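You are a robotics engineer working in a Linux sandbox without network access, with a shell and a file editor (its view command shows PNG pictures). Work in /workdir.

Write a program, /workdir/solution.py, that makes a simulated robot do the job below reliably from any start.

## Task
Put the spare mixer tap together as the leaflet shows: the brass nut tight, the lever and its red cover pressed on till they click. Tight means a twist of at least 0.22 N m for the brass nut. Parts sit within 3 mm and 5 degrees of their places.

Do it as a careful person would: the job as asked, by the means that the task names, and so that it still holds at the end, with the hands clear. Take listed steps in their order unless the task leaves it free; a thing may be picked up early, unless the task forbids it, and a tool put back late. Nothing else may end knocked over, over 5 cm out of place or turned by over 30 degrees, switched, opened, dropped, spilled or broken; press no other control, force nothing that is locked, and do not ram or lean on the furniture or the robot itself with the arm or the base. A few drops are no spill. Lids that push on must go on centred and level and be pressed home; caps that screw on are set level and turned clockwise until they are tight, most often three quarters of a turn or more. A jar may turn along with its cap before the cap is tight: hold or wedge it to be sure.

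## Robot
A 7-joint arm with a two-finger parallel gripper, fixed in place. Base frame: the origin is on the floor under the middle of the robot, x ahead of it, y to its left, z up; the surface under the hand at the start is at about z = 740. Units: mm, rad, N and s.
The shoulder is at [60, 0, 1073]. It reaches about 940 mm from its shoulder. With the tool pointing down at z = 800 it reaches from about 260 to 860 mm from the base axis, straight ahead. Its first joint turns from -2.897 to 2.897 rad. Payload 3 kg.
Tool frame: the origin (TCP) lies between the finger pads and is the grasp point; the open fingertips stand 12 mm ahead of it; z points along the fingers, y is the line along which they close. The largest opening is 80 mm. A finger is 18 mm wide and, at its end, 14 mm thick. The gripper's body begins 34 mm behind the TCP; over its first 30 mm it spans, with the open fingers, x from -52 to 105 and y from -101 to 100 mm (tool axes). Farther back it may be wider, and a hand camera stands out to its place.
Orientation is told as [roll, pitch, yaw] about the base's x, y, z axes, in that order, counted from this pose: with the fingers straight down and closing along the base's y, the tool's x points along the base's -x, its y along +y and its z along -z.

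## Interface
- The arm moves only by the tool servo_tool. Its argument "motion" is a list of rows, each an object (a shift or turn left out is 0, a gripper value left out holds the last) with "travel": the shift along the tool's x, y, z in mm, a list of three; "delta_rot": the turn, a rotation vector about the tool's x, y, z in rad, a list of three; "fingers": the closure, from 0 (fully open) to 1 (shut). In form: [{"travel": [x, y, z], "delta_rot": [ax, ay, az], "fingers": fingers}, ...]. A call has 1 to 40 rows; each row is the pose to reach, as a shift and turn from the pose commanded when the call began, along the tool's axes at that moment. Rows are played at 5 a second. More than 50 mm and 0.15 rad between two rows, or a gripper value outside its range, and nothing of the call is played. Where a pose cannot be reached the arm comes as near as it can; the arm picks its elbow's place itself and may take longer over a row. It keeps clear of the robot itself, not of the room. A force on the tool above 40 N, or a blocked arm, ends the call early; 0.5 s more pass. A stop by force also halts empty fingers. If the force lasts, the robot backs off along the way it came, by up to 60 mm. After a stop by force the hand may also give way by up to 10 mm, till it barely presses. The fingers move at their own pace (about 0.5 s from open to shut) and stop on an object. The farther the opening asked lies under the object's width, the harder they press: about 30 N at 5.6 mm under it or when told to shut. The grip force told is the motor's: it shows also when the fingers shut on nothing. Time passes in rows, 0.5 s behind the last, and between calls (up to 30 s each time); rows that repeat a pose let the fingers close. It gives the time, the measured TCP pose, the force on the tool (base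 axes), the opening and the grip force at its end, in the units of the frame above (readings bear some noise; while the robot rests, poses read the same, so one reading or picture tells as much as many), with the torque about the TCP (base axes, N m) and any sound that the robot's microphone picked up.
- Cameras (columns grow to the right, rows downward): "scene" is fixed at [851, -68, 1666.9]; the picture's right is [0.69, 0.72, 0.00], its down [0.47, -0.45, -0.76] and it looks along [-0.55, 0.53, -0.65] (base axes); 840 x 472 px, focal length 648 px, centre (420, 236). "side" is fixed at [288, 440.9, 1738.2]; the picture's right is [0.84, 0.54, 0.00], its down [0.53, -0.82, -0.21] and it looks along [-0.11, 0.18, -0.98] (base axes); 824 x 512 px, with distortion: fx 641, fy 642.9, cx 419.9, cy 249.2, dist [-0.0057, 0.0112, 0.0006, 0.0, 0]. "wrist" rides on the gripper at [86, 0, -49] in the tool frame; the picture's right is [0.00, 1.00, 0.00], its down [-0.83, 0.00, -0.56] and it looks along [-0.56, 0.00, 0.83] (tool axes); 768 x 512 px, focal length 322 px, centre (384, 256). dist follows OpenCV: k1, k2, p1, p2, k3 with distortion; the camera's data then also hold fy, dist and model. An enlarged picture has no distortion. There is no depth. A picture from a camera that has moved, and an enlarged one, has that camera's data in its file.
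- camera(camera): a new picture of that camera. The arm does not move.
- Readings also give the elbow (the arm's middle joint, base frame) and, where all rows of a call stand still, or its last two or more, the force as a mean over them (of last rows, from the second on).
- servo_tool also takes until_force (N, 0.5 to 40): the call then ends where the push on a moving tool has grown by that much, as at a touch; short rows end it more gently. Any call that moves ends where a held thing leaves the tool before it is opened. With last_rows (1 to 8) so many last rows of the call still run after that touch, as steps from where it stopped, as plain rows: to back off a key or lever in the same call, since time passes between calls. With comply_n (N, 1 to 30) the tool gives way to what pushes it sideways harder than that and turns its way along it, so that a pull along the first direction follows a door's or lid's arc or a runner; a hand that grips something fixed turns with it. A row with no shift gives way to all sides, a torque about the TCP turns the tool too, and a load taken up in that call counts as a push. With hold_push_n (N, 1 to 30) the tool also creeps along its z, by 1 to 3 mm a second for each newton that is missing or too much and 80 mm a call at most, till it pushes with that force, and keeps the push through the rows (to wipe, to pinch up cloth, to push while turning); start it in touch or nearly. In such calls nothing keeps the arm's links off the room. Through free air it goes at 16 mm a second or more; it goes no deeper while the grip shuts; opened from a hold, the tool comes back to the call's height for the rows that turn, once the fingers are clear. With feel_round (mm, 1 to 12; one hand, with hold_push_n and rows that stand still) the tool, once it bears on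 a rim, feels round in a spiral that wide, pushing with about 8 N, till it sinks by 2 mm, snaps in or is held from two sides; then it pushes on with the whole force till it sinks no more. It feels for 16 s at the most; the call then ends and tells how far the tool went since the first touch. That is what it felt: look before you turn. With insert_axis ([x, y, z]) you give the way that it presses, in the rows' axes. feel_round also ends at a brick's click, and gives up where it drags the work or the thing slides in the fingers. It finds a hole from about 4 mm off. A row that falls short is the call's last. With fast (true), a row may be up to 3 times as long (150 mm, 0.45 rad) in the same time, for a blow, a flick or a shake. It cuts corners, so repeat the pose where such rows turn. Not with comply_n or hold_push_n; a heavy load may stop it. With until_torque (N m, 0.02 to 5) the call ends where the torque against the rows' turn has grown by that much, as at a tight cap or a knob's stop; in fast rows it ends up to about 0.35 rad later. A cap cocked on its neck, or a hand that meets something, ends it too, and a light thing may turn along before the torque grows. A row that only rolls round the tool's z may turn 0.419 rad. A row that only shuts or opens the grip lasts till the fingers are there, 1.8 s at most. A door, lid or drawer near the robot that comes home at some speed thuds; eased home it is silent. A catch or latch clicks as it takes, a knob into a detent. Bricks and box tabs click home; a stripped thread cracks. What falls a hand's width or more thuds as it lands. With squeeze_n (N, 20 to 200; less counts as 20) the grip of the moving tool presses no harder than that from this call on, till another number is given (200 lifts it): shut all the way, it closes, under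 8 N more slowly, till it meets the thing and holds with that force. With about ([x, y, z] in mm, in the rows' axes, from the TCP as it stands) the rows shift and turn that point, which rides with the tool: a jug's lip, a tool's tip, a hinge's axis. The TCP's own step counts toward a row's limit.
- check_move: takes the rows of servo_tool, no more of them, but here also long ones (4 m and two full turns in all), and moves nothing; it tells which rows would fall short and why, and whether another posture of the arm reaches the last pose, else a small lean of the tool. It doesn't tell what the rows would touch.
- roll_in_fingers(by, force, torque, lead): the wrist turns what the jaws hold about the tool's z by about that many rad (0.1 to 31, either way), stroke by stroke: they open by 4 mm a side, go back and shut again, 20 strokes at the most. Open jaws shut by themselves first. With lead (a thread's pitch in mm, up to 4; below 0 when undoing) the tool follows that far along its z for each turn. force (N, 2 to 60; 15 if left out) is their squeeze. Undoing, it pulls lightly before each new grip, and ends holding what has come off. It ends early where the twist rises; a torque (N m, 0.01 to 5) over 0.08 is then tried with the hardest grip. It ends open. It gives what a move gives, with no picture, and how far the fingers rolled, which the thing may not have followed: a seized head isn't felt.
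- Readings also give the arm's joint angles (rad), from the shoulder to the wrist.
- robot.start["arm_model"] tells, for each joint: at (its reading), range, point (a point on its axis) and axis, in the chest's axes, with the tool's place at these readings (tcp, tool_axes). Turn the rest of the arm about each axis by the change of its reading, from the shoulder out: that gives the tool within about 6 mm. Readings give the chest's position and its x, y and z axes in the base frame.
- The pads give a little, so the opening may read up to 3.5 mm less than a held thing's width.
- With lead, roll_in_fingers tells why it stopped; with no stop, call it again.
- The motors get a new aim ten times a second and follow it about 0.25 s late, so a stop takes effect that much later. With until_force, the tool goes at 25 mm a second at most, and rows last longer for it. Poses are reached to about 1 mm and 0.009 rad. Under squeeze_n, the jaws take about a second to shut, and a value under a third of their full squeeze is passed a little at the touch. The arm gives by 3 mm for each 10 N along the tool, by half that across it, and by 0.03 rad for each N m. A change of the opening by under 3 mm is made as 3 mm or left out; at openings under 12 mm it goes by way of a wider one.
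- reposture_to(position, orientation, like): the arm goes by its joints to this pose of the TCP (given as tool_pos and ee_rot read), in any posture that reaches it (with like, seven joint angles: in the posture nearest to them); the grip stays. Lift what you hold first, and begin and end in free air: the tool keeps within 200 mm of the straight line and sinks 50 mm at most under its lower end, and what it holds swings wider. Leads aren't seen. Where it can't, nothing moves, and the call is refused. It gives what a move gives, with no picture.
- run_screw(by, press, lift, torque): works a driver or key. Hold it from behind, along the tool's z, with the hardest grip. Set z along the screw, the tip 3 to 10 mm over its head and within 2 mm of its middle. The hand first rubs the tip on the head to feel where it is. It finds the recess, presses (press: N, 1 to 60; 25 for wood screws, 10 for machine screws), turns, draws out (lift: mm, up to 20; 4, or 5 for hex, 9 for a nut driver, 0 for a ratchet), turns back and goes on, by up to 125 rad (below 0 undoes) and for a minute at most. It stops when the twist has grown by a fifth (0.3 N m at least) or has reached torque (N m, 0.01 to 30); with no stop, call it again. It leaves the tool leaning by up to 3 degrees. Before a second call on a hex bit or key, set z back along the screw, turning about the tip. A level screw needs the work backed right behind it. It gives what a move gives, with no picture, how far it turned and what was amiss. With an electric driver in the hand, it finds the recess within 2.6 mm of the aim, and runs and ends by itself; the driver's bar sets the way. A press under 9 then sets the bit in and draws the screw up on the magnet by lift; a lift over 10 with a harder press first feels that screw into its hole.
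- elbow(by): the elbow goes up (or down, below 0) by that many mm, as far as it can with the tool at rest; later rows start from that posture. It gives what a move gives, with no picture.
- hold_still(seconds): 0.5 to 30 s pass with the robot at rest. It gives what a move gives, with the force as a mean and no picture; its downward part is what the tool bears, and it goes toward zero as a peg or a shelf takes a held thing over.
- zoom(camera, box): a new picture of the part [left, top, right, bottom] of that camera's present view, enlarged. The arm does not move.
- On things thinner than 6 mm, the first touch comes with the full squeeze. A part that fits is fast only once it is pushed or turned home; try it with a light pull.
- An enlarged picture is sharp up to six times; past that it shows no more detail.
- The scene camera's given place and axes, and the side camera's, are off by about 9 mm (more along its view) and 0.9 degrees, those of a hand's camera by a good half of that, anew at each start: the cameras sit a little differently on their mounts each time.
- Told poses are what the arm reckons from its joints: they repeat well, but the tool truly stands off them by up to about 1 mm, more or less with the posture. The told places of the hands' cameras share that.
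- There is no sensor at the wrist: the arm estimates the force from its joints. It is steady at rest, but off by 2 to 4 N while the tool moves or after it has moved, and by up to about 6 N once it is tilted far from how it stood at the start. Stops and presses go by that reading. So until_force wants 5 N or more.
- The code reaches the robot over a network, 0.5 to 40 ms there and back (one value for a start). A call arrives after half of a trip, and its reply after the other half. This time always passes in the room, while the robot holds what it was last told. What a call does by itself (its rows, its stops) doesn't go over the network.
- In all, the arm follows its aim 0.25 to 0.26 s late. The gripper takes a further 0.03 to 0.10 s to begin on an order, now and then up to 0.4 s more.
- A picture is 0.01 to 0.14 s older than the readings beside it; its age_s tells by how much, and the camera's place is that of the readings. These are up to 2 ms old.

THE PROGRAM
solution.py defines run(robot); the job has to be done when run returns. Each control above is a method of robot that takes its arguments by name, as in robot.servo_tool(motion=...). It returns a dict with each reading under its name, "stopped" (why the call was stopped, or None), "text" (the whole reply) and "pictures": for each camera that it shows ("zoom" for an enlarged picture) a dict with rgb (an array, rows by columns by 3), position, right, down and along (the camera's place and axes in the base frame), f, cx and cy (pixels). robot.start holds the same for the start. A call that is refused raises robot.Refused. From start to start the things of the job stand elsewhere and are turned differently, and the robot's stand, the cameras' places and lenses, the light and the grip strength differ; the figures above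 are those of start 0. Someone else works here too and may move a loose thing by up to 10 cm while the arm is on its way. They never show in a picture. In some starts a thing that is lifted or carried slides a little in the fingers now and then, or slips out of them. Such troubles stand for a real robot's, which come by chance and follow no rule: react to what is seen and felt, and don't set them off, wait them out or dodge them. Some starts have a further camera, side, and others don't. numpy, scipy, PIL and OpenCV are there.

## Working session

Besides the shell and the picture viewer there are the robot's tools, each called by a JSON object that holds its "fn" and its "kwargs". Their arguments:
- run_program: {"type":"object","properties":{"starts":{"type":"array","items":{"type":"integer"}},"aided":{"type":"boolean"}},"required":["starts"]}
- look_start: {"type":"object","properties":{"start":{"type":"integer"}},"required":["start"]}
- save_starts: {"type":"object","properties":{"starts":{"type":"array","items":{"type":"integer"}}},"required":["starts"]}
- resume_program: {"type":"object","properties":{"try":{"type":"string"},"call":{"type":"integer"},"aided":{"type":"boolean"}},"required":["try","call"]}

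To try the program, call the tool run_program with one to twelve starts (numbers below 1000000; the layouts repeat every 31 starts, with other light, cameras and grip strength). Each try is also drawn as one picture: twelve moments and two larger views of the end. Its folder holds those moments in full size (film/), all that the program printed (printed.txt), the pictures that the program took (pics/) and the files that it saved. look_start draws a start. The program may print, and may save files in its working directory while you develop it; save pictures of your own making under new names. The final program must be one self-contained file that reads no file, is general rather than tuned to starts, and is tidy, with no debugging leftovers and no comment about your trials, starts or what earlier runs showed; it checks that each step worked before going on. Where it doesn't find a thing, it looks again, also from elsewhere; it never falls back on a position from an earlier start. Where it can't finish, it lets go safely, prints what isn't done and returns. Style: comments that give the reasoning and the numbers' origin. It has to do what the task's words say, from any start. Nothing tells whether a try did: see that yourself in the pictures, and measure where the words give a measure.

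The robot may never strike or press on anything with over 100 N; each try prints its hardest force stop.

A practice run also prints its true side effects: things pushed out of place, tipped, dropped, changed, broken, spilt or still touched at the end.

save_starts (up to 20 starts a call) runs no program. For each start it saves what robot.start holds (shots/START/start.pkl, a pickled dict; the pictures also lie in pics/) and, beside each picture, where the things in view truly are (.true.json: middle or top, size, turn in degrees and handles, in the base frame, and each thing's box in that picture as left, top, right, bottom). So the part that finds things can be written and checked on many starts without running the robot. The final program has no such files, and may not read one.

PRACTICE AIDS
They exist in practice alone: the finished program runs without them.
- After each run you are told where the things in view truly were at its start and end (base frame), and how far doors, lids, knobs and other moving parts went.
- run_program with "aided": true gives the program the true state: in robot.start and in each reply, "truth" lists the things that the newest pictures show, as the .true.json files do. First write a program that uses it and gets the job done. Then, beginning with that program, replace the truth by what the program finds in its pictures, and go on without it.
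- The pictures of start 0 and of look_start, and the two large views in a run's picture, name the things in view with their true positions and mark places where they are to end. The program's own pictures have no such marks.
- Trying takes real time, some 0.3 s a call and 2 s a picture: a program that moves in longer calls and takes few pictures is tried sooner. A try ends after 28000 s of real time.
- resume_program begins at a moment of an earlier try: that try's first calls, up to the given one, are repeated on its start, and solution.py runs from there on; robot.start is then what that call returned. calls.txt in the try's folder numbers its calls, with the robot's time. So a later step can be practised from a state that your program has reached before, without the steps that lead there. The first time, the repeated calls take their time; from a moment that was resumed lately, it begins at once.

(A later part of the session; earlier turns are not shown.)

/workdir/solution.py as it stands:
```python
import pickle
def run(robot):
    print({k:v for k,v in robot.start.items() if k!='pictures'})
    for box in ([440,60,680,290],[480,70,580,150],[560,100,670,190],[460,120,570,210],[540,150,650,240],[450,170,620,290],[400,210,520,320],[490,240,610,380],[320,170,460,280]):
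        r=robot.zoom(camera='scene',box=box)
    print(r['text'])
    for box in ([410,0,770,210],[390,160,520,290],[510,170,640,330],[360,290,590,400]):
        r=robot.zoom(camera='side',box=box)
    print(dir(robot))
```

View /workdir/pics/m1.png

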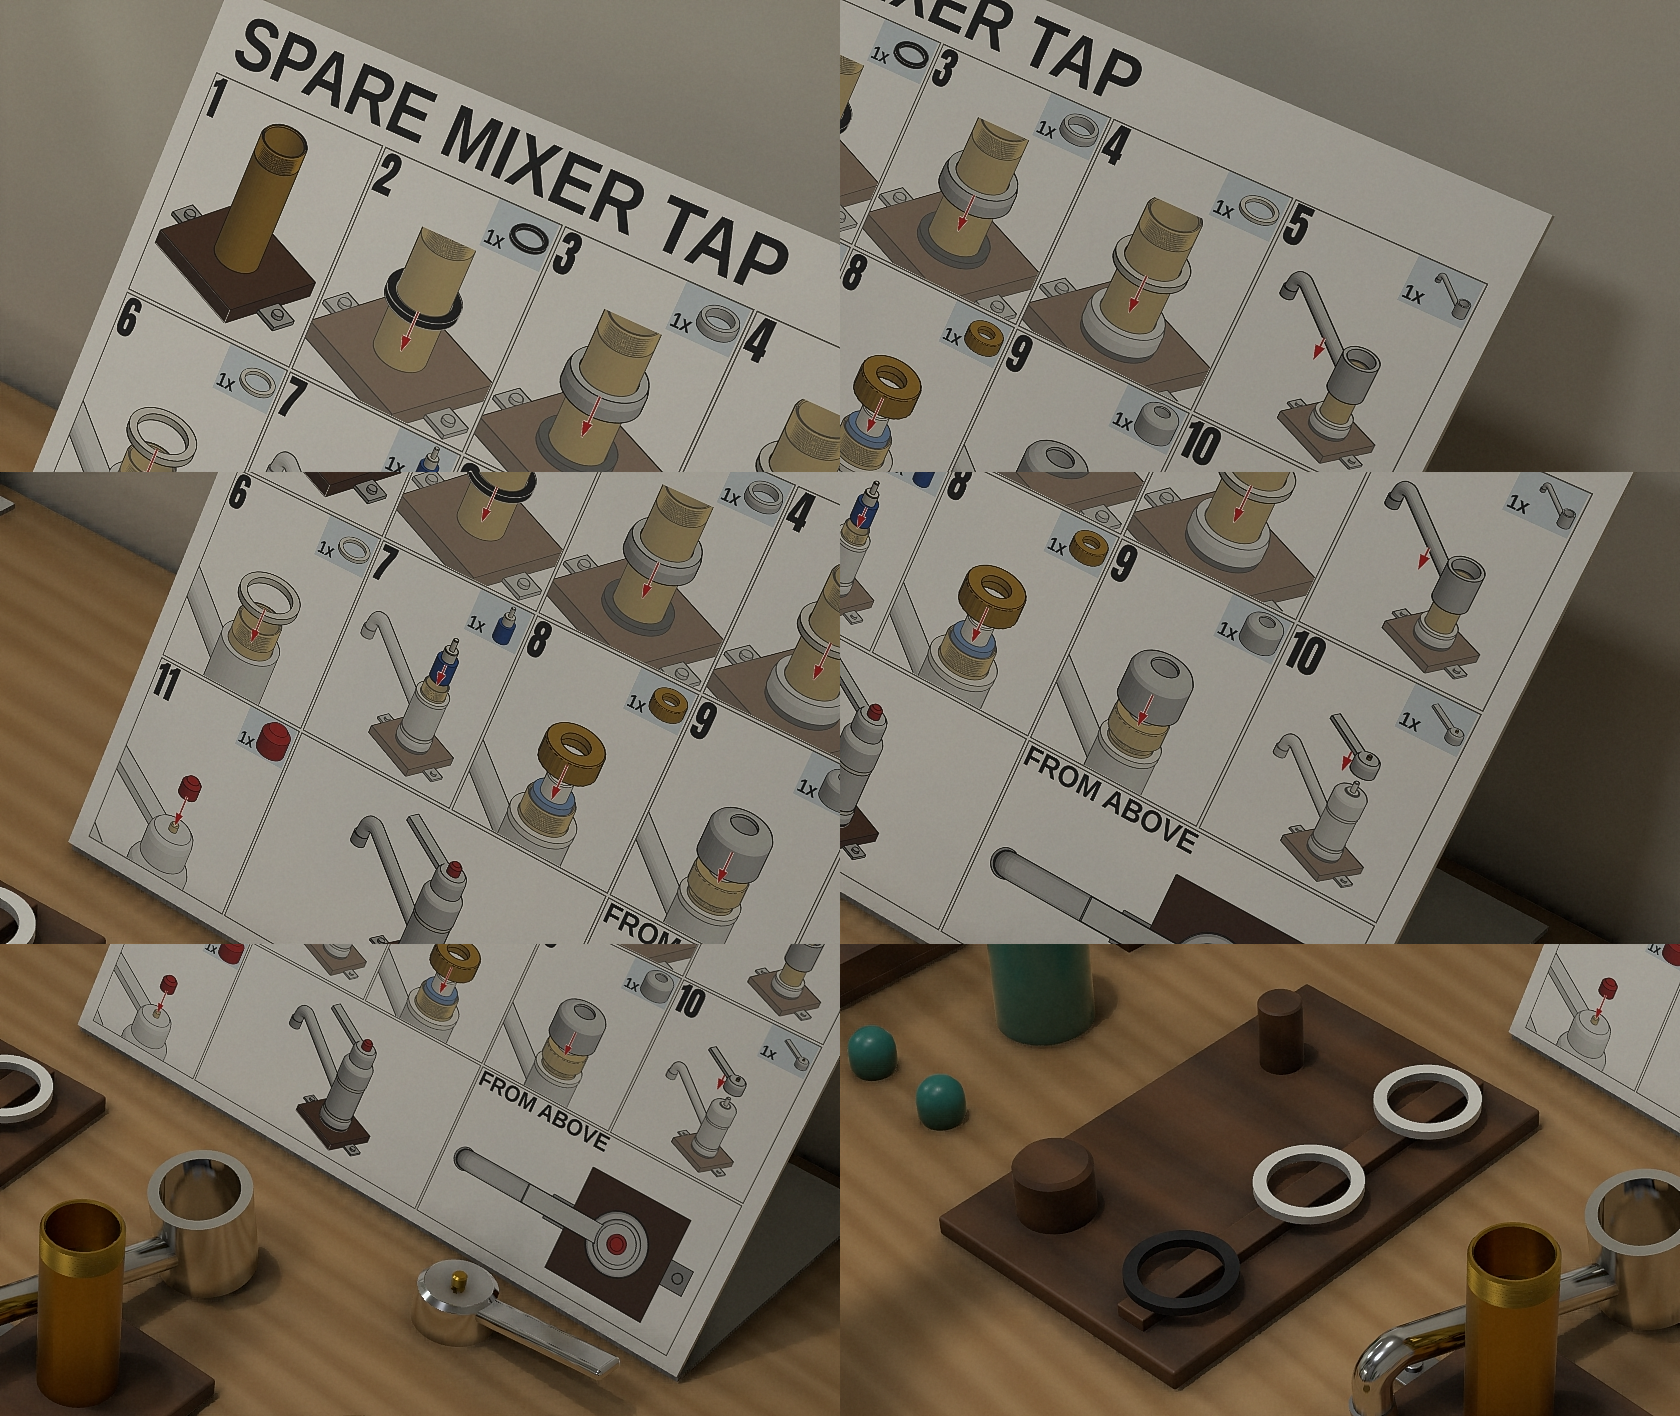

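View /workdir/pics/m2.png

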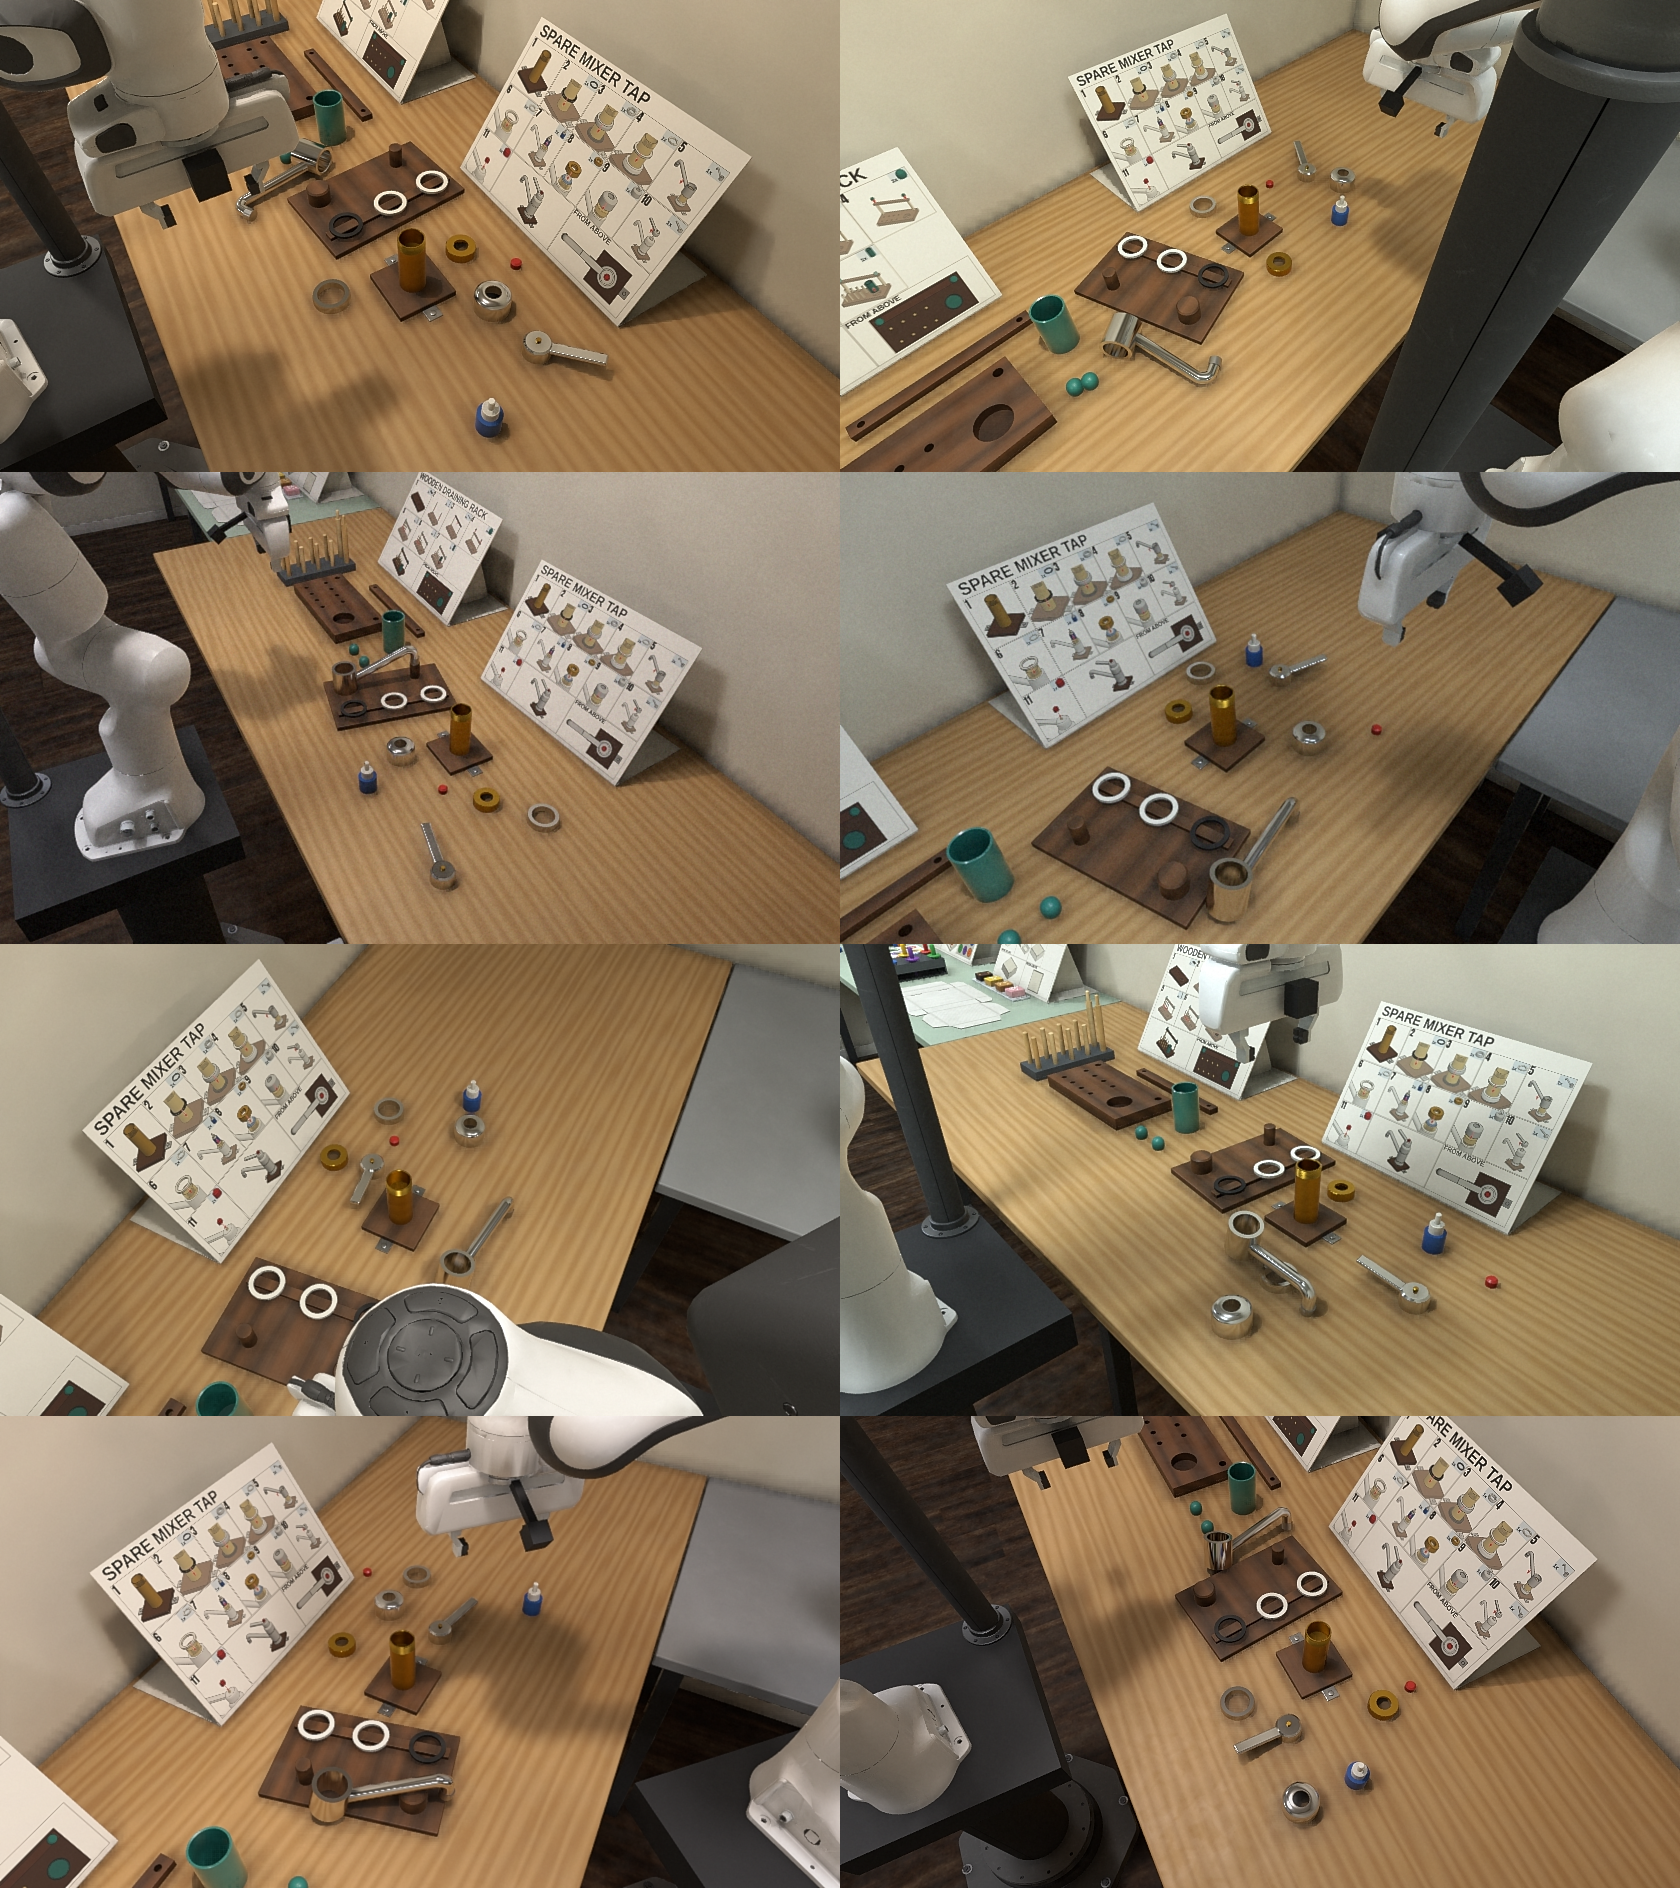

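```bash
cd /workdir; cat > tab.py <<'E'
import pickle,json,glob,sys
import numpy as np
for s in range(16):
    st=pickle.load(open(f'shots/{s}/start.pkl','rb'))
    th={}
    for f in glob.glob(f'shots/{s}/pics/*.true.json'):
        for t in json.load(open(f))['things']:
            th[(t['name'],tuple(t['centre']))]=t
    print('==',s,list(st['pictures']),st['tool_pos'],st['ee_rot'],'scene',np.round(st['pictures']['scene']['position']), 'chest',st['chest position'], 'wf',st['pictures']['wrist']['f'],st['pictures']['wrist'].get('dist'))
    o=[]
    for (n,c),t in sorted(th.items()):
        if n in('swivel spout','tap parts board','cutlery pot'):
            o.append(f"{n.split()[-1]} {[int(x) for x in c]} y{t['yaw']:.0f} t{t['tilt']} z{t['foot_top_z']}")
        elif n in ('brass nut','dome cover','plinth ring','screw cover','spare tap lever','tap cartridge','base seal','slip ring'):
            o.append(f"{n.split()[0] if n!='tap cartridge' else 'cart'} {[int(x) for x in c]}"+(f" TILT{t['tilt']}" if t['tilt'] else '')+(f" y{t['yaw']:.0f}" if 'lever' in n else ''))
        elif n!='rail knob': o.append(n)
    print('   ','; '.join(o))
print(st.keys()); print(st['pictures']['wrist'].keys())
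E
python3 tab.py
```

```text
== 0 ['scene', 'wrist', 'side'] [-49.6, 376.6, 1080.2] [-0.002, 0.0, -0.002] scene [ 851.  -68. 1667.] chest [-0.1, -0.1, 1073.1] wf 321.9 None
    base [57, 570, 762]; brass [212, 482, 748]; pot [-175, 673, 787] y0 t0 z[740.0, 835.0]; dome [375, 662, 758]; plinth [447, 564, 747]; screw [343, 595, 746]; slip [47, 750, 762]; slip [52, 660, 762]; spare [368, 798, 758] y177; spout [202, 659, 775] y82 t11 z[711.0, 839.0]; cart [468, 688, 774]; board [7, 658, 766] y3 t0 z[740.0, 792.0]
== 1 ['scene', 'wrist', 'side'] [202.5, 368.9, 1077.0] [-0.002, 0.0, -0.002] scene [ 717.  320. 1534.] chest [-0.2, 0.1, 1073.0] wf 321.9 None
    base [25, 580, 762]; brass [158, 723, 748]; dome [276, 702, 758]; plinth [135, 499, 747]; screw [230, 783, 746]; slip [9, 759, 762]; slip [17, 670, 762]; spare [405, 734, 758] y-143; spout [-139, 532, 760] y121 t90 z[722.0, 798.0]; cart [433, 586, 774]
== 2 ['scene', 'wrist', 'side'] [341.9, 443.2, 1037.9] [0.0, 0.0, 0.0] scene [-347.  147. 1492.] chest [0.0, -0.1, 1072.9] wf 321.9 None
    base [38, 625, 762]; brass [152, 561, 748]; dome [435, 620, 758]; plinth [166, 794, 747]; screw [321, 739, 746]; slip [-19, 795, 762]; slip [10, 710, 762]; spare [427, 729, 758] y-125; spout [-131, 570, 760] y125 t90 z[722.0, 798.0]; cart [336, 553, 774]
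== 3 ['scene', 'wrist', 'side'] [395.8, 280.7, 1052.1] [0.0, 0.0, 0.0] scene [  80. -944. 1641.] chest [0.0, 0.1, 1072.9] wf 321.9 None
    base [478, 79, 762]; brass [591, -271, 748]; pot [673, 275, 787] y-90 t0 z[740.0, 835.0]; dome [508, -83, 758]; plinth [659, -356, 747]; rack base; screw [535, -207, 746]; slip [566, 61, 762]; slip [654, 42, 762]; spare [441, -343, 758] y-101; spout [568, 152, 797] y168 t0 z[752.0, 842.0]; cart [414, -131, 774]; board [575, 105, 766] y-102 t0 z[740.0, 792.0]
== 4 ['scene', 'wrist', 'side'] [382.4, -2.6, 1104.0] [0.004, 0.0, 0.002] scene [ 171.  505. 1438.] chest [0.1, -0.1, 1073.1] wf 321.9 None
    base [544, 182, 762]; brass [783, 21, 748]; dome [556, -71, 758]; plinth [834, -87, 747]; screw [483, -172, 746]; slip [632, 201, 762]; slip [720, 220, 762]; spare [686, -210, 758] y60; spout [467, 160, 771] y98 t15 z[701.0, 841.0]; cart [782, -188, 774]
== 5 ['scene', 'wrist', 'side'] [-192.1, 362.8, 1139.4] [0.0, 0.0, 0.0] scene [-279.  326. 1687.] chest [0.1, -0.2, 1073.0] wf 321.9 None
    base [38, 566, 762]; brass [287, 784, 748]; dome [448, 587, 758]; plinth [431, 748, 747]; screw [372, 705, 746]; slip [19, 745, 762]; slip [28, 655, 762]; spare [262, 704, 758] y11; spout [232, 473, 771] y171 t15 z[701.0, 841.0]; cart [518, 614, 774]
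== 6 ['scene', 'wrist', 'side'] [288.2, 480.3, 1112.4] [0.002, -0.002, 0.0] scene [ 843.  -34. 1390.] chest [-0.1, -0.0, 1073.0] wf 321.9 None
    base [83, 575, 762]; brass [213, 727, 748]; dome [329, 371, 758]; plinth [306, 482, 747]; screw [526, 713, 746]; slip [89, 665, 762]; slip [96, 754, 762]; spare [435, 588, 758] y7; spout [296, 476, 771] y172 t15 z[701.0, 841.0]; cart [416, 721, 774]
== 7 ['scene', 'wrist', 'side'] [369.4, 386.9, 1082.7] [-0.002, 0.002, 0.0] scene [-183.  680. 1519.] chest [0.1, -0.1, 1073.0] wf 321.9 None
    base [310, 495, 762]; brass [580, 565, 748]; dome [650, 454, 758]; plinth [724, 373, 747]; screw [772, 465, 746]; slip [358, 571, 762]; slip [406, 647, 762]; spare [568, 352, 758] y116; spout [246, 581, 786] y76 t12 z[721.0, 852.0]; cart [562, 193, 774]; board [320, 595, 766] y-32 t0 z[740.0, 792.0]
== 8 ['scene', 'wrist', 'side'] [-70.0, 415.6, 1087.3] [0.0, 0.0, 0.0] scene [ 573.  374. 1621.] chest [-0.1, 0.0, 1072.9] wf 321.9 None
    base [57, 564, 762]; brass [302, 733, 748]; dome [386, 530, 758]; plinth [188, 516, 747]; screw [292, 795, 746]; slip [35, 743, 762]; slip [46, 654, 762]; spare [270, 534, 758] y92; spout [-120, 689, 773] y-85 t25 z[696.0, 849.0]; cart [389, 628, 774]; board [1, 648, 766] y7 t0 z[740.0, 792.0]
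== 9 ['scene', 'wrist', 'side'] [228.7, 479.0, 1072.5] [0.003, -0.004, 0.004] scene [-259.  295. 1599.] chest [-0.1, -0.1, 1073.0] wf 321.9 None
    base [26, 540, 762]; brass [200, 472, 748]; dome [258, 765, 758]; plinth [355, 762, 747]; screw [540, 727, 746]; slip [37, 629, 762]; slip [48, 719, 762]; spare [459, 633, 758] y97; spout [-54, 624, 797] y-97 t0 z[752.0, 842.0]; cart [147, 704, 774]; board [-8, 635, 766] y-7 t0 z[740.0, 792.0]
== 10 ['scene', 'wrist', 'side'] [153.3, 348.2, 1039.8] [0.0, 0.0, 0.0] scene [ 821.  138. 1380.] chest [-0.1, 0.0, 1072.8] wf 321.9 None
    base [96, 583, 762]; brass [601, 563, 748]; dome [381, 735, 758]; plinth [479, 674, 747]; screw [201, 837, 746]; slip [110, 672, 762]; slip [123, 761, 762]; spare [254, 539, 758] y-43; spout [-20, 625, 779] y74 t20 z[701.0, 857.0]; cart [273, 832, 774]; board [65, 679, 766] y-9 t0 z[740.0, 792.0]
== 11 ['scene', 'wrist', 'side'] [290.4, 468.9, 1066.7] [0.0, 0.0, 0.0] scene [ 558. -386. 1411.] chest [0.1, -0.2, 1073.0] wf 321.9 None
    base [351, 474, 762]; brass [492, 271, 748]; pot [281, 741, 787] y-45 t0 z[740.0, 835.0]; dome [646, 356, 758]; plinth [795, 196, 747]; screw [606, 461, 746]; slip [418, 534, 762]; slip [485, 594, 762]; spare [742, 317, 758] y62; spout [293, 601, 779] y29 t20 z[701.0, 857.0]; cart [412, 327, 774]; board [388, 568, 766] y-48 t0 z[740.0, 792.0]
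== 12 ['scene', 'wrist', 'side'] [-85.2, 440.9, 1136.3] [0.002, 0.0, -0.002] scene [ 913.  -43. 1702.] chest [0.2, 0.0, 1073.1] wf 321.9 None
    base [-2, 526, 762]; brass [335, 606, 748]; pot [-225, 673, 787] y0 t0 z[740.0, 835.0]; dome [486, 595, 758]; plinth [332, 434, 747]; screw [324, 777, 746]; slip [11, 615, 762]; slip [24, 704, 762]; spare [181, 508, 758] y16; spout [-155, 545, 760] y122 t90 z[722.0, 798.0]; cart [242, 730, 774]; board [-34, 621, 766] y-8 t0 z[740.0, 792.0]
== 13 ['scene', 'wrist', 'side'] [79.4, 374.0, 1078.5] [0.0, 0.0, 0.0] scene [ 716. -111. 1607.] chest [-0.2, 0.1, 1073.0] wf 321.9 None
    base [285, 604, 762]; brass [553, 573, 748]; dome [408, 335, 758]; plinth [591, 466, 747]; screw [432, 260, 746]; slip [358, 656, 762]; slip [432, 708, 762]; spare [752, 358, 758] y-5; spout [300, 847, 760] y-135 t90 z[722.0, 798.0]; cart [690, 270, 774]
== 14 ['scene', 'wrist', 'side'] [356.3, 144.4, 1079.3] [0.0, 0.002, 0.0] scene [ 333.  670. 1478.] chest [0.2, 0.2, 1073.2] wf 321.9 None
    base [565, 104, 762]; brass [693, -292, 748]; dome [751, -1, 758]; plinth [732, -129, 747]; screw [511, -120, 746]; slip [655, 100, 762]; slip [745, 95, 762]; spare [902, -251, 758] y153; spout [699, 236, 779] y-145 t20 z[701.0, 857.0]; cart [603, -301, 774]; board [657, 145, 766] y-93 t0 z[740.0, 792.0]
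== 15 ['scene', 'wrist', 'side'] [311.2, 465.3, 1108.7] [0.0, 0.0, 0.0] scene [ 806. -542. 1775.] chest [0.1, -0.1, 1072.9] wf 321.9 None
    base [433, 482, 762]; brass [719, 378, 748]; pot [317, 706, 787] y-45 t0 z[740.0, 835.0]; dome [611, 133, 758]; plinth [699, 257, 747]; screw [721, 465, 746]; slip [494, 548, 762]; slip [556, 614, 762]; spare [842, 205, 758] y52; spout [428, 331, 771] y-65 t15 z[701.0, 841.0]; cart [632, 471, 774]; board [461, 579, 766] y-43 t0 z[740.0, 792.0]
dict_keys(['stopped', 'text', 'clock', 'tool_pos', 'ee_rot', 'wrist_force', 'wrist_torque', 'gripper_width', 'gripper_force', 'joint angles', 'elbow', 'chest position', 'chest axes', 'pictures', 'arm_model'])
dict_keys(['position', 'right', 'down', 'along', 'f', 'cx', 'cy', 'age_s', 'rgb'])
```

```bash
cd /workdir; python3 -c "
from PIL import Image
W,H=840,472
ims=[Image.open(f'shots/{i}/pics/000_scene.png') for i in range(9,16)]
m=Image.new('RGB',(2*W,4*H))
for i,im in enumerate(ims): m.paste(im.resize((W,H)),((i%2)*W,(i//2)*H))
m.save('pics/m2.png')
"; python3 -c "
import sys,numpy,scipy,cv2,PIL;print(sys.version,numpy.__version__,scipy.__version__,cv2.__version__)"; pip list 2>/dev/null; which gcc g++ cc
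```

```text
3.13.15 (main, Aug  5 2026, 12:25:43) [GCC 15.3.0] 2.3.5 1.16.1 4.12.0which: no gcc in (/usr/local/sbin:/usr/local/bin:/usr/sbin:/usr/bin:/sbin:/bin)
which: no g++ in (/usr/local/sbin:/usr/local/bin:/usr/sbin:/usr/bin:/sbin:/bin)
which: no cc in (/usr/local/sbin:/usr/local/bin:/usr/sbin:/usr/bin:/sbin:/bin)
```

View /workdir/pics/m2.png

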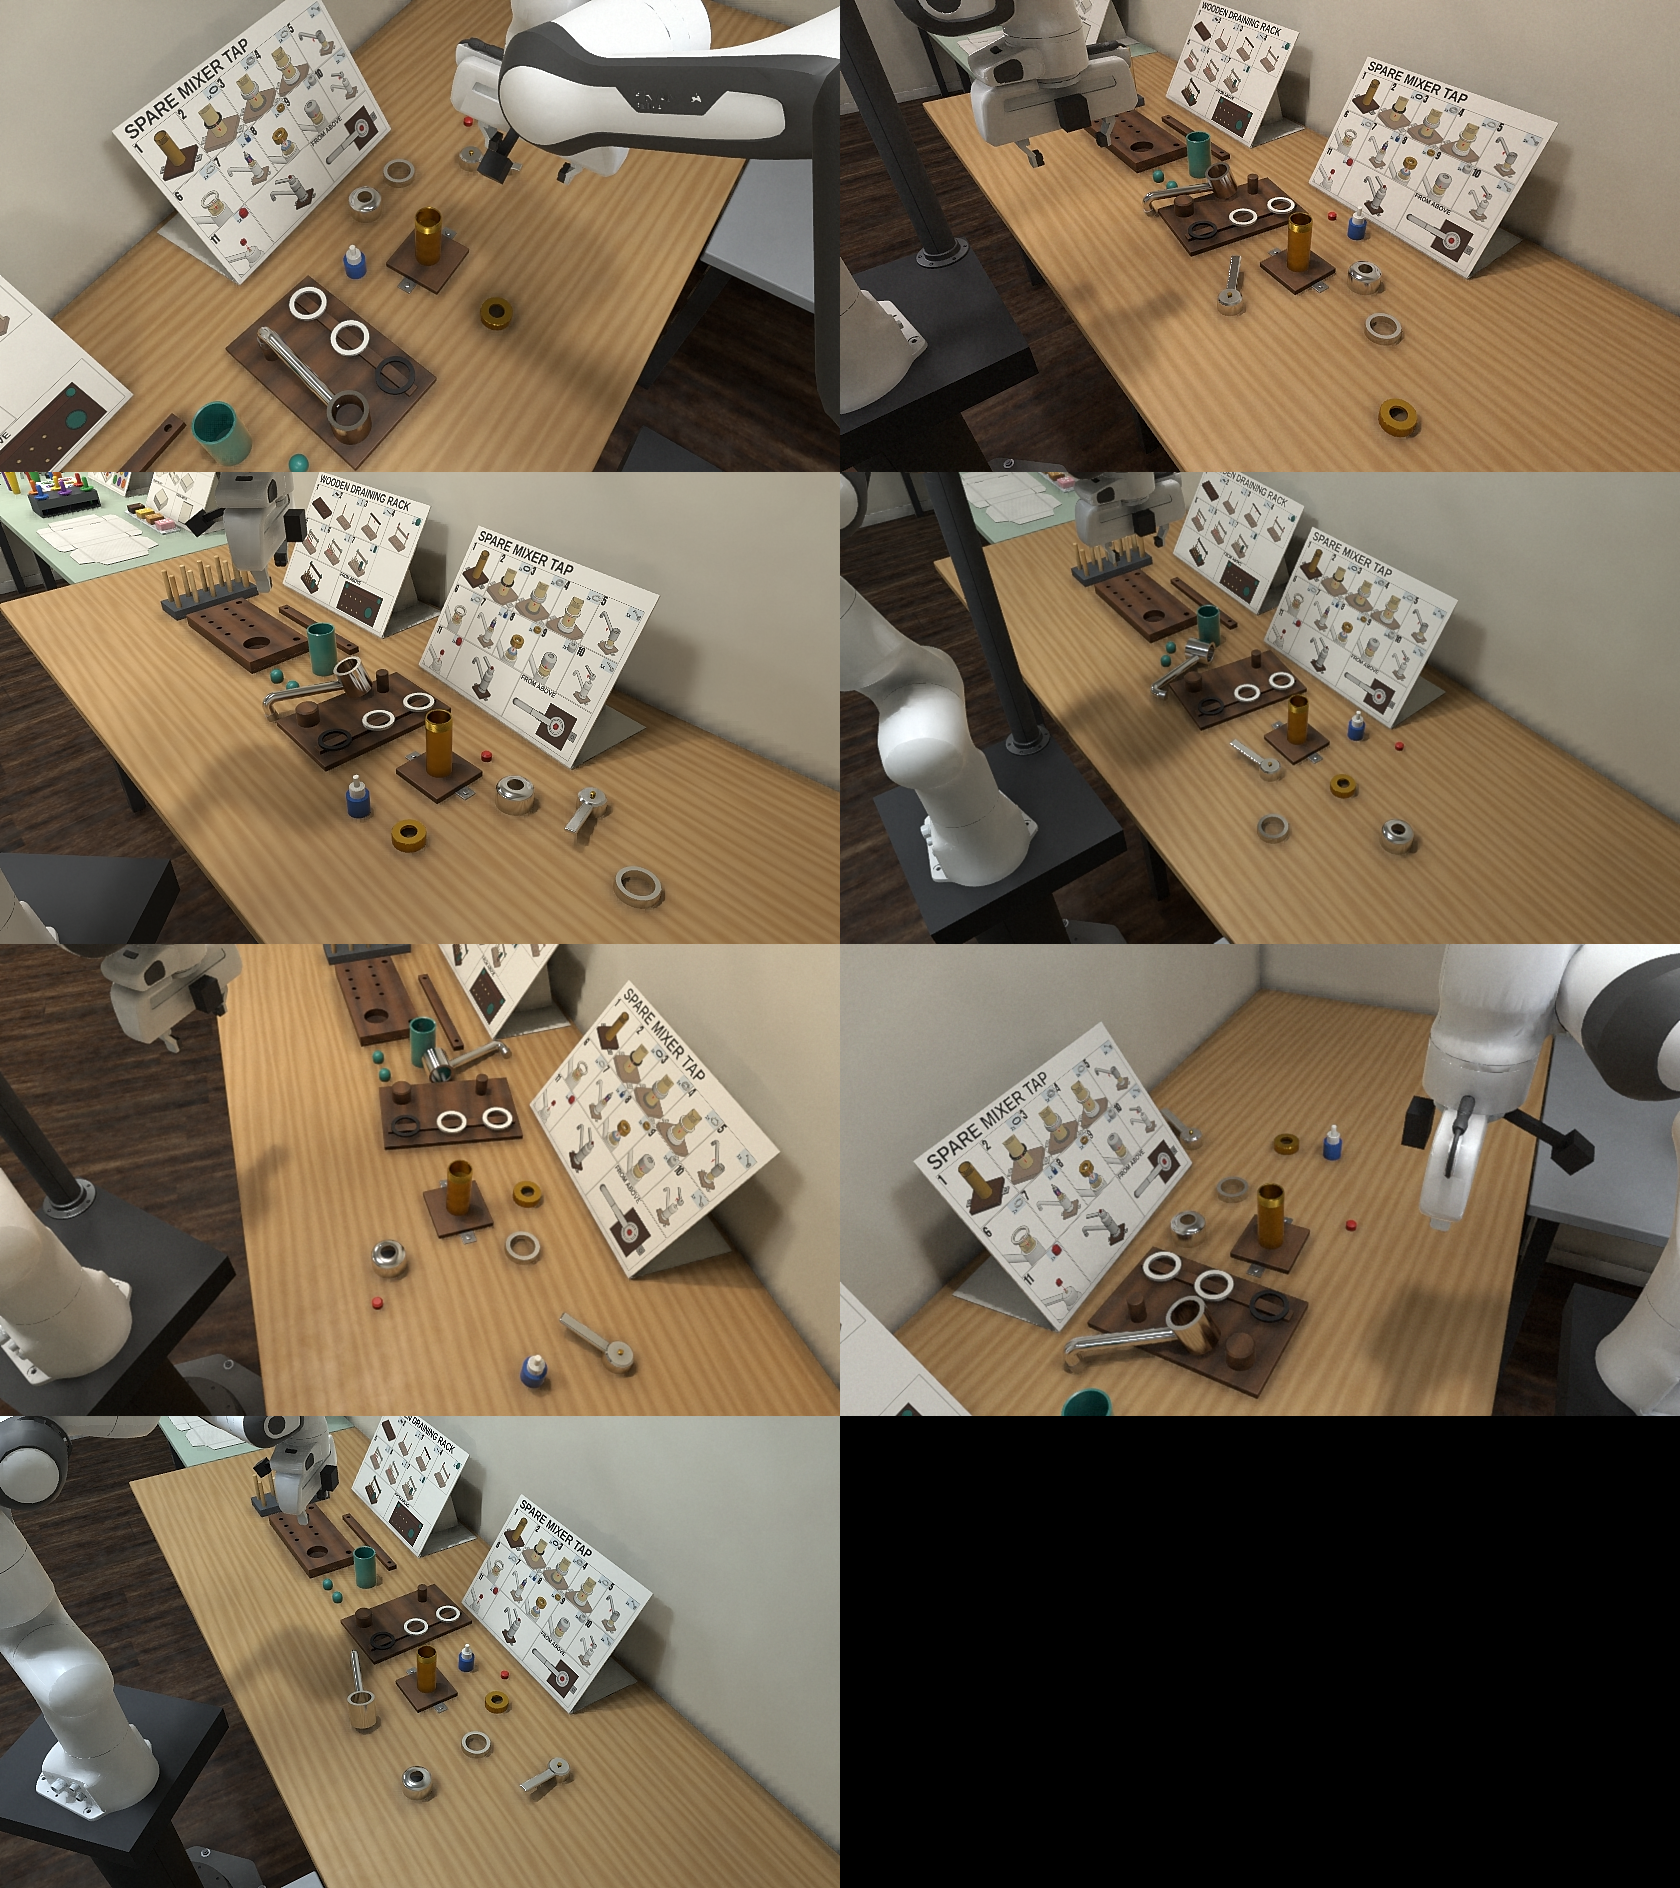

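```bash
mkdir -p /workdir/src && cd /workdir && cat > src/xlib.py <<'E'
import numpy as np, cv2, pickle, time
from scipy.spatial.transform import Rotation as Rot
R0=np.diag([-1.,1,-1])
def rpy(r): return Rot.from_euler('xyz',r).as_matrix()@R0
def down(yaw,pitch=0,roll=0): return rpy([roll,pitch,yaw])
class X:
    def __init__(s,robot):
        s.r=robot; s.log=[]; s.n=0; s.take(robot.start)
    def take(s,r):
        s.last=r
        if 'tool_pos' in r:
            s.p=np.array(r['tool_pos'],float); s.R=rpy(r['ee_rot']); s.q=r['joint angles']
        return r
    def rows(s,p,R,step=40,rstep=0.13,hold=1,fingers=None):
        d=s.R.T@(np.array(p,float)-s.p); w=Rot.from_matrix(s.R.T@R).as_rotvec()
        n=int(max(1,np.ceil(np.linalg.norm(d)/step),np.ceil(np.linalg.norm(w)/rstep)))
        rows=[dict(travel=(d*k/n).tolist(),delta_rot=(w*k/n).tolist()) for k in list(range(1,n+1))+[n]*hold]
        if fingers is not None:
            for x in rows: x['fingers']=fingers
        return rows
    def go(s,p,R=None,step=40,rstep=0.13,hold=1,fingers=None,**k):
        R=s.R if R is None else R
        r=s.take(s.r.servo_tool(motion=s.rows(p,R,step,rstep,hold,fingers),**k))
        print('go',np.round(p,1),'->',r['tool_pos'],r['ee_rot'],'F',r['wrist_force'],'T',r['wrist_torque'],'w',r['gripper_width'],r['gripper_force'],'stop',r['stopped'],'q',r['joint angles'],list(r.get('pictures',{})),[l for l in r['text'].split('\n') if 'sound' in l or 'heard' in l])
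        return r
    def grip(s,f,n=3,**k):
        r=s.take(s.r.servo_tool(motion=[dict(fingers=f)]*n,**k))
        print('grip',f,r['gripper_width'],r['gripper_force'],r['wrist_force'],r['stopped']);return r
    def pic(s,box=None,cam='wrist',tag=''):
        r=s.r.camera(camera=cam) if box is None else s.r.zoom(camera=cam,box=[int(b) for b in box])
        pic=r['pictures'][cam if box is None else 'zoom']
        d=dict(pic); d.update(tag=tag,p=s.p.copy(),R=s.R.copy(),truth=r.get('truth'),cam=cam,w=s.last.get('gripper_width'))
        s.log.append(d); return d
    def campose(s):
        c=np.array([86,0,-49.]); A=np.array([[0,1,0],[-.8264,0,-.563],[-.563,0,.8264]])
        return s.p+s.R@c, A@s.R.T
    def zoomat(s,P,rad,tag=''):
        c,A=s.campose(); v=A@(np.array(P)-c); u=384+322*v[0]/v[2]; w=256+322*v[1]/v[2]
        h=max(322*rad/v[2],43); h=min(h,255)
        u=np.clip(u,1.5*h,768-1.5*h); w=np.clip(w,h,512-h)
        return s.pic([u-1.5*h,w-h,u+1.5*h,w+h],tag=tag)
    def lookat(s,P,yaw,dist,pitch=0,off=0):
        R=down(yaw,pitch); a=R@np.array([-np.sin(.598+off),0,np.cos(.598+off)])
        s.go(np.array(P)-a*dist-R@np.array([86,0,-49.]),R,hold=2)
    def save(s): pickle.dump(s.log,open('log.pkl','wb'))
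E
python3 - <<'E'
import pickle,numpy as np
st=pickle.load(open('/workdir/shots/0/start.pkl','rb'))
for c,uv in (('scene',(448.5,279)),('side',(449,258))):
    p=st['pictures'][c]
    d=np.array(p['along'])+np.array(p['right'])*(uv[0]-p['cx'])/p['f']+np.array(p['down'])*(uv[1]-p['cy'])/p['f']
    print(np.array(p['position'])+d*(752-p['position'][2])/d[2])
print({k:v for k,v in st['pictures']['wrist'].items() if k!='rgb'})
E
cat > src/e1.py <<'E'
def run(robot):
    x=X(robot)
    P=np.array([255,600,800.])
    x.go([100,450,1080],down(1.0))
    print(x.last['text']); print(x.last.keys())
    for yaw in (1.57,0.6,2.6,-0.4):
        x.lookat(P,yaw,330,off=-0.1)
        x.pic(tag='wide'); x.zoomat(P,110,'post')
    x.lookat(P+[0,0,60],1.57,200,off=-0.55)
    x.pic(tag='wide'); x.zoomat(P+[0,0,60],40,'posttop')
    for nm,Q in (('cart',[468,688,774]),('lever',[368,798,758]),('dome',[375,662,758]),('plinth',[447,564,747]),('nut',[212,482,748]),('cover',[343,595,746]),('seal',[57,570,762])):
        x.go([x.p[0],x.p[1],max(x.p[2],960)])
        x.lookat(Q,1.57,290,off=-0.15)
        x.zoomat(Q,50,nm)
    x.save()
E
cat src/xlib.py src/e1.py > solution.py
```

```text
[217.25733494 620.37294433 752.        ]
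[218.949286  633.2556983 752.       ]
{'position': array([-135.1,  377.6, 1129.2]), 'right': array([ 8.e-04,  1.e+00, -2.e-03]), 'down': array([8.264e-01, 5.000e-04, 5.630e-01]), 'along': array([ 0.563 , -0.0021, -0.8264]), 'f': 321.9, 'cx': 384.0, 'cy': 256.0, 'age_s': 0.036}
```

{"fn": "run_program", "kwargs": {"starts": [0], "aided": true}}

```text
start 0: the program ran to its end; ended at 43 s after 37 calls; force stops 0; side effects: none; picture: runs/003_start0/film.png
truly, at the start (base frame, mm): base seal middle [57.0, 570.0, 762.0], turned 3.0 degrees; plinth ring middle [447.0, 564.0, 747.0], turned 13.0 degrees; slip ring middle [52.0, 660.0, 762.0], turned 3.0 degrees; swivel spout middle [202.0, 659.0, 775.0], turned 82.0 degrees; slip ring middle [47.0, 750.0, 762.0], turned 3.0 degrees; tap cartridge middle [468.0, 688.0, 774.0], turned -149.0 degrees; dome cover middle [375.0, 662.0, 758.0], turned -22.0 degrees; brass nut middle [212.0, 482.0, 748.0], turned -83.0 degrees; spare tap lever middle [368.0, 798.0, 758.0], turned 177.0 degrees; screw cover middle [343.0, 595.0, 746.0], turned -159.0 degrees; rail knob middle [-145.0, 578.0, 752.0], turned 0.0 degrees; rail knob middle [-205.0, 578.0, 752.0], turned 0.0 degrees; tap parts board middle [7.0, 658.0, 766.0], turned 3.0 degrees; cutlery pot middle [-175.0, 673.0, 787.0], turned 0.0 degrees
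truly, at the end (base frame, mm): base seal middle [57.0, 570.0, 762.0], turned 3.0 degrees; plinth ring middle [447.0, 564.0, 747.0], turned 13.0 degrees; slip ring middle [52.0, 660.0, 762.0], turned 3.0 degrees; swivel spout middle [202.0, 659.0, 775.0], turned 82.0 degrees; slip ring middle [47.0, 750.0, 762.0], turned 3.0 degrees; tap cartridge middle [468.0, 688.0, 774.0], turned -149.0 degrees; dome cover middle [375.0, 662.0, 758.0], turned -22.0 degrees; brass nut middle [212.0, 482.0, 748.0], turned -83.0 degrees; spare tap lever middle [368.0, 798.0, 758.0], turned 177.0 degrees; screw cover middle [343.0, 595.0, 746.0], turned -159.0 degrees; tap parts board middle [7.0, 658.0, 766.0], turned 3.0 degrees; rail knob middle [-145.0, 578.0, 752.0], turned 0.0 degrees; cutlery pot middle [-175.0, 673.0, 787.0], turned 0.0 degrees; rail knob middle [-205.0, 578.0, 752.0], turned 0.0 degrees
, 0.051, 1.143, -0.304] [] []
go [468.  648.4 986.4] -> [467.8, 649.0, 986.6] [0.004, 0.001, 1.574] F [2.6, 1.4, -2.7] T [-0.03, 0.37, -0.02] w 80.0 0.1 stop None q [1.089, 0.827, -0.136, 1.045, 0.105, 1.279, -0.607] [] []
go [467.8 649.  986.6] -> [467.8, 648.9, 986.5] [0.002, 0.001, 1.574] F [2.6, 1.2, -2.8] T [-0.01, 0.36, -0.03] w 80.0 0.1 stop None q [1.089, 0.827, -0.136, 1.045, 0.105, 1.278, -0.607] [] []
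go [368.  758.4 970.4] -> [399.8, 723.4, 976.7] [-0.002, -0.002, 1.573] F [1.8, 2.1, -1.1] T [-0.06, 0.47, -0.07] w 80.0 0.1 stop None q [1.157, 1.176, -0.099, 0.442, 0.093, 1.524, -0.457] [] []
go [399.8 723.4 976.7] -> [398.8, 724.0, 975.3] [-0.002, -0.002, 1.573] F [1.3, 1.8, -0.6] T [0.01, 0.41, -0.03] w 80.0 0.1 stop None q [1.159, 1.173, -0.099, 0.452, 0.091, 1.518, -0.456] [] []
go [375.  622.4 970.4] -> [374.7, 622.1, 970.1] [0.0, 0.0, 1.573] F [-0.1, 1.8, -2.0] T [-0.06, 0.28, -0.09] w 80.0 0.0 stop None q [1.178, 0.553, -0.093, 1.548, 0.056, 1.044, -0.501] [] []
go [374.7 622.1 970.1] -> [374.7, 622.2, 970.0] [0.0, 0.0, 1.573] F [-0.3, 1.7, -1.9] T [-0.05, 0.26, -0.09] w 80.0 0.0 stop None q [1.178, 0.553, -0.093, 1.546, 0.056, 1.044, -0.501] [] []
go [447.  524.4 959.4] -> [447.0, 523.9, 959.5] [0.0, 0.0, 1.564] F [2.5, 2.6, -0.4] T [-0.13, 0.47, -0.02] w 80.0 0.2 stop None q [1.042, 0.426, -0.12, 1.78, 0.061, 0.939, -0.668] [] []
go [447.  523.9 960. ] -> [447.0, 524.0, 959.4] [0.0, 0.0, 1.564] F [2.6, 2.5, -0.4] T [-0.11, 0.48, -0.01] w 80.0 0.1 stop None q [1.042, 0.426, -0.12, 1.78, 0.061, 0.939, -0.668] [] []
go [212.  442.4 960.4] -> [211.7, 442.9, 961.5] [0.002, 0.002, 1.571] F [3.2, 1.3, -0.6] T [0.05, 0.57, -0.15] w 80.0 0.1 stop None q [1.201, -0.073, 0.04, 2.468, 0.005, 0.75, -0.333] [] []
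go [211.7 442.9 961.5] -> [211.8, 442.9, 961.4] [0.002, 0.002, 1.571] F [3.2, 1.3, -0.6] T [0.06, 0.57, -0.15] w 80.0 0.1 stop None q [1.201, -0.073, 0.04, 2.468, 0.005, 0.75, -0.333] [] []
go [343.  555.4 958.4] -> [343.3, 554.5, 957.9] [0.0, 0.0, 1.569] F [2.1, 1.7, -2.2] T [0.02, 0.45, -0.1] w 80.0 0.1 stop None q [1.175, 0.346, -0.082, 1.908, 0.035, 0.89, -0.494] [] []
go [343.3 554.5 960. ] -> [342.9, 554.4, 960.3] [0.0, 0.0, 1.571] F [3.5, 0.8, -0.9] T [0.13, 0.61, -0.09] w 80.0 0.1 stop None q [1.175, 0.342, -0.082, 1.906, 0.035, 0.895, -0.494] [] []
go [ 57.  530.4 974.4] -> [57.1, 531.2, 974.5] [0.0, 0.0, 1.569] F [0.2, 2.3, -0.9] T [-0.14, 0.24, -0.07] w 80.0 0.1 stop None q [1.417, 0.073, 0.161, 2.244, -0.017, 0.824, 0.019] [] []
```

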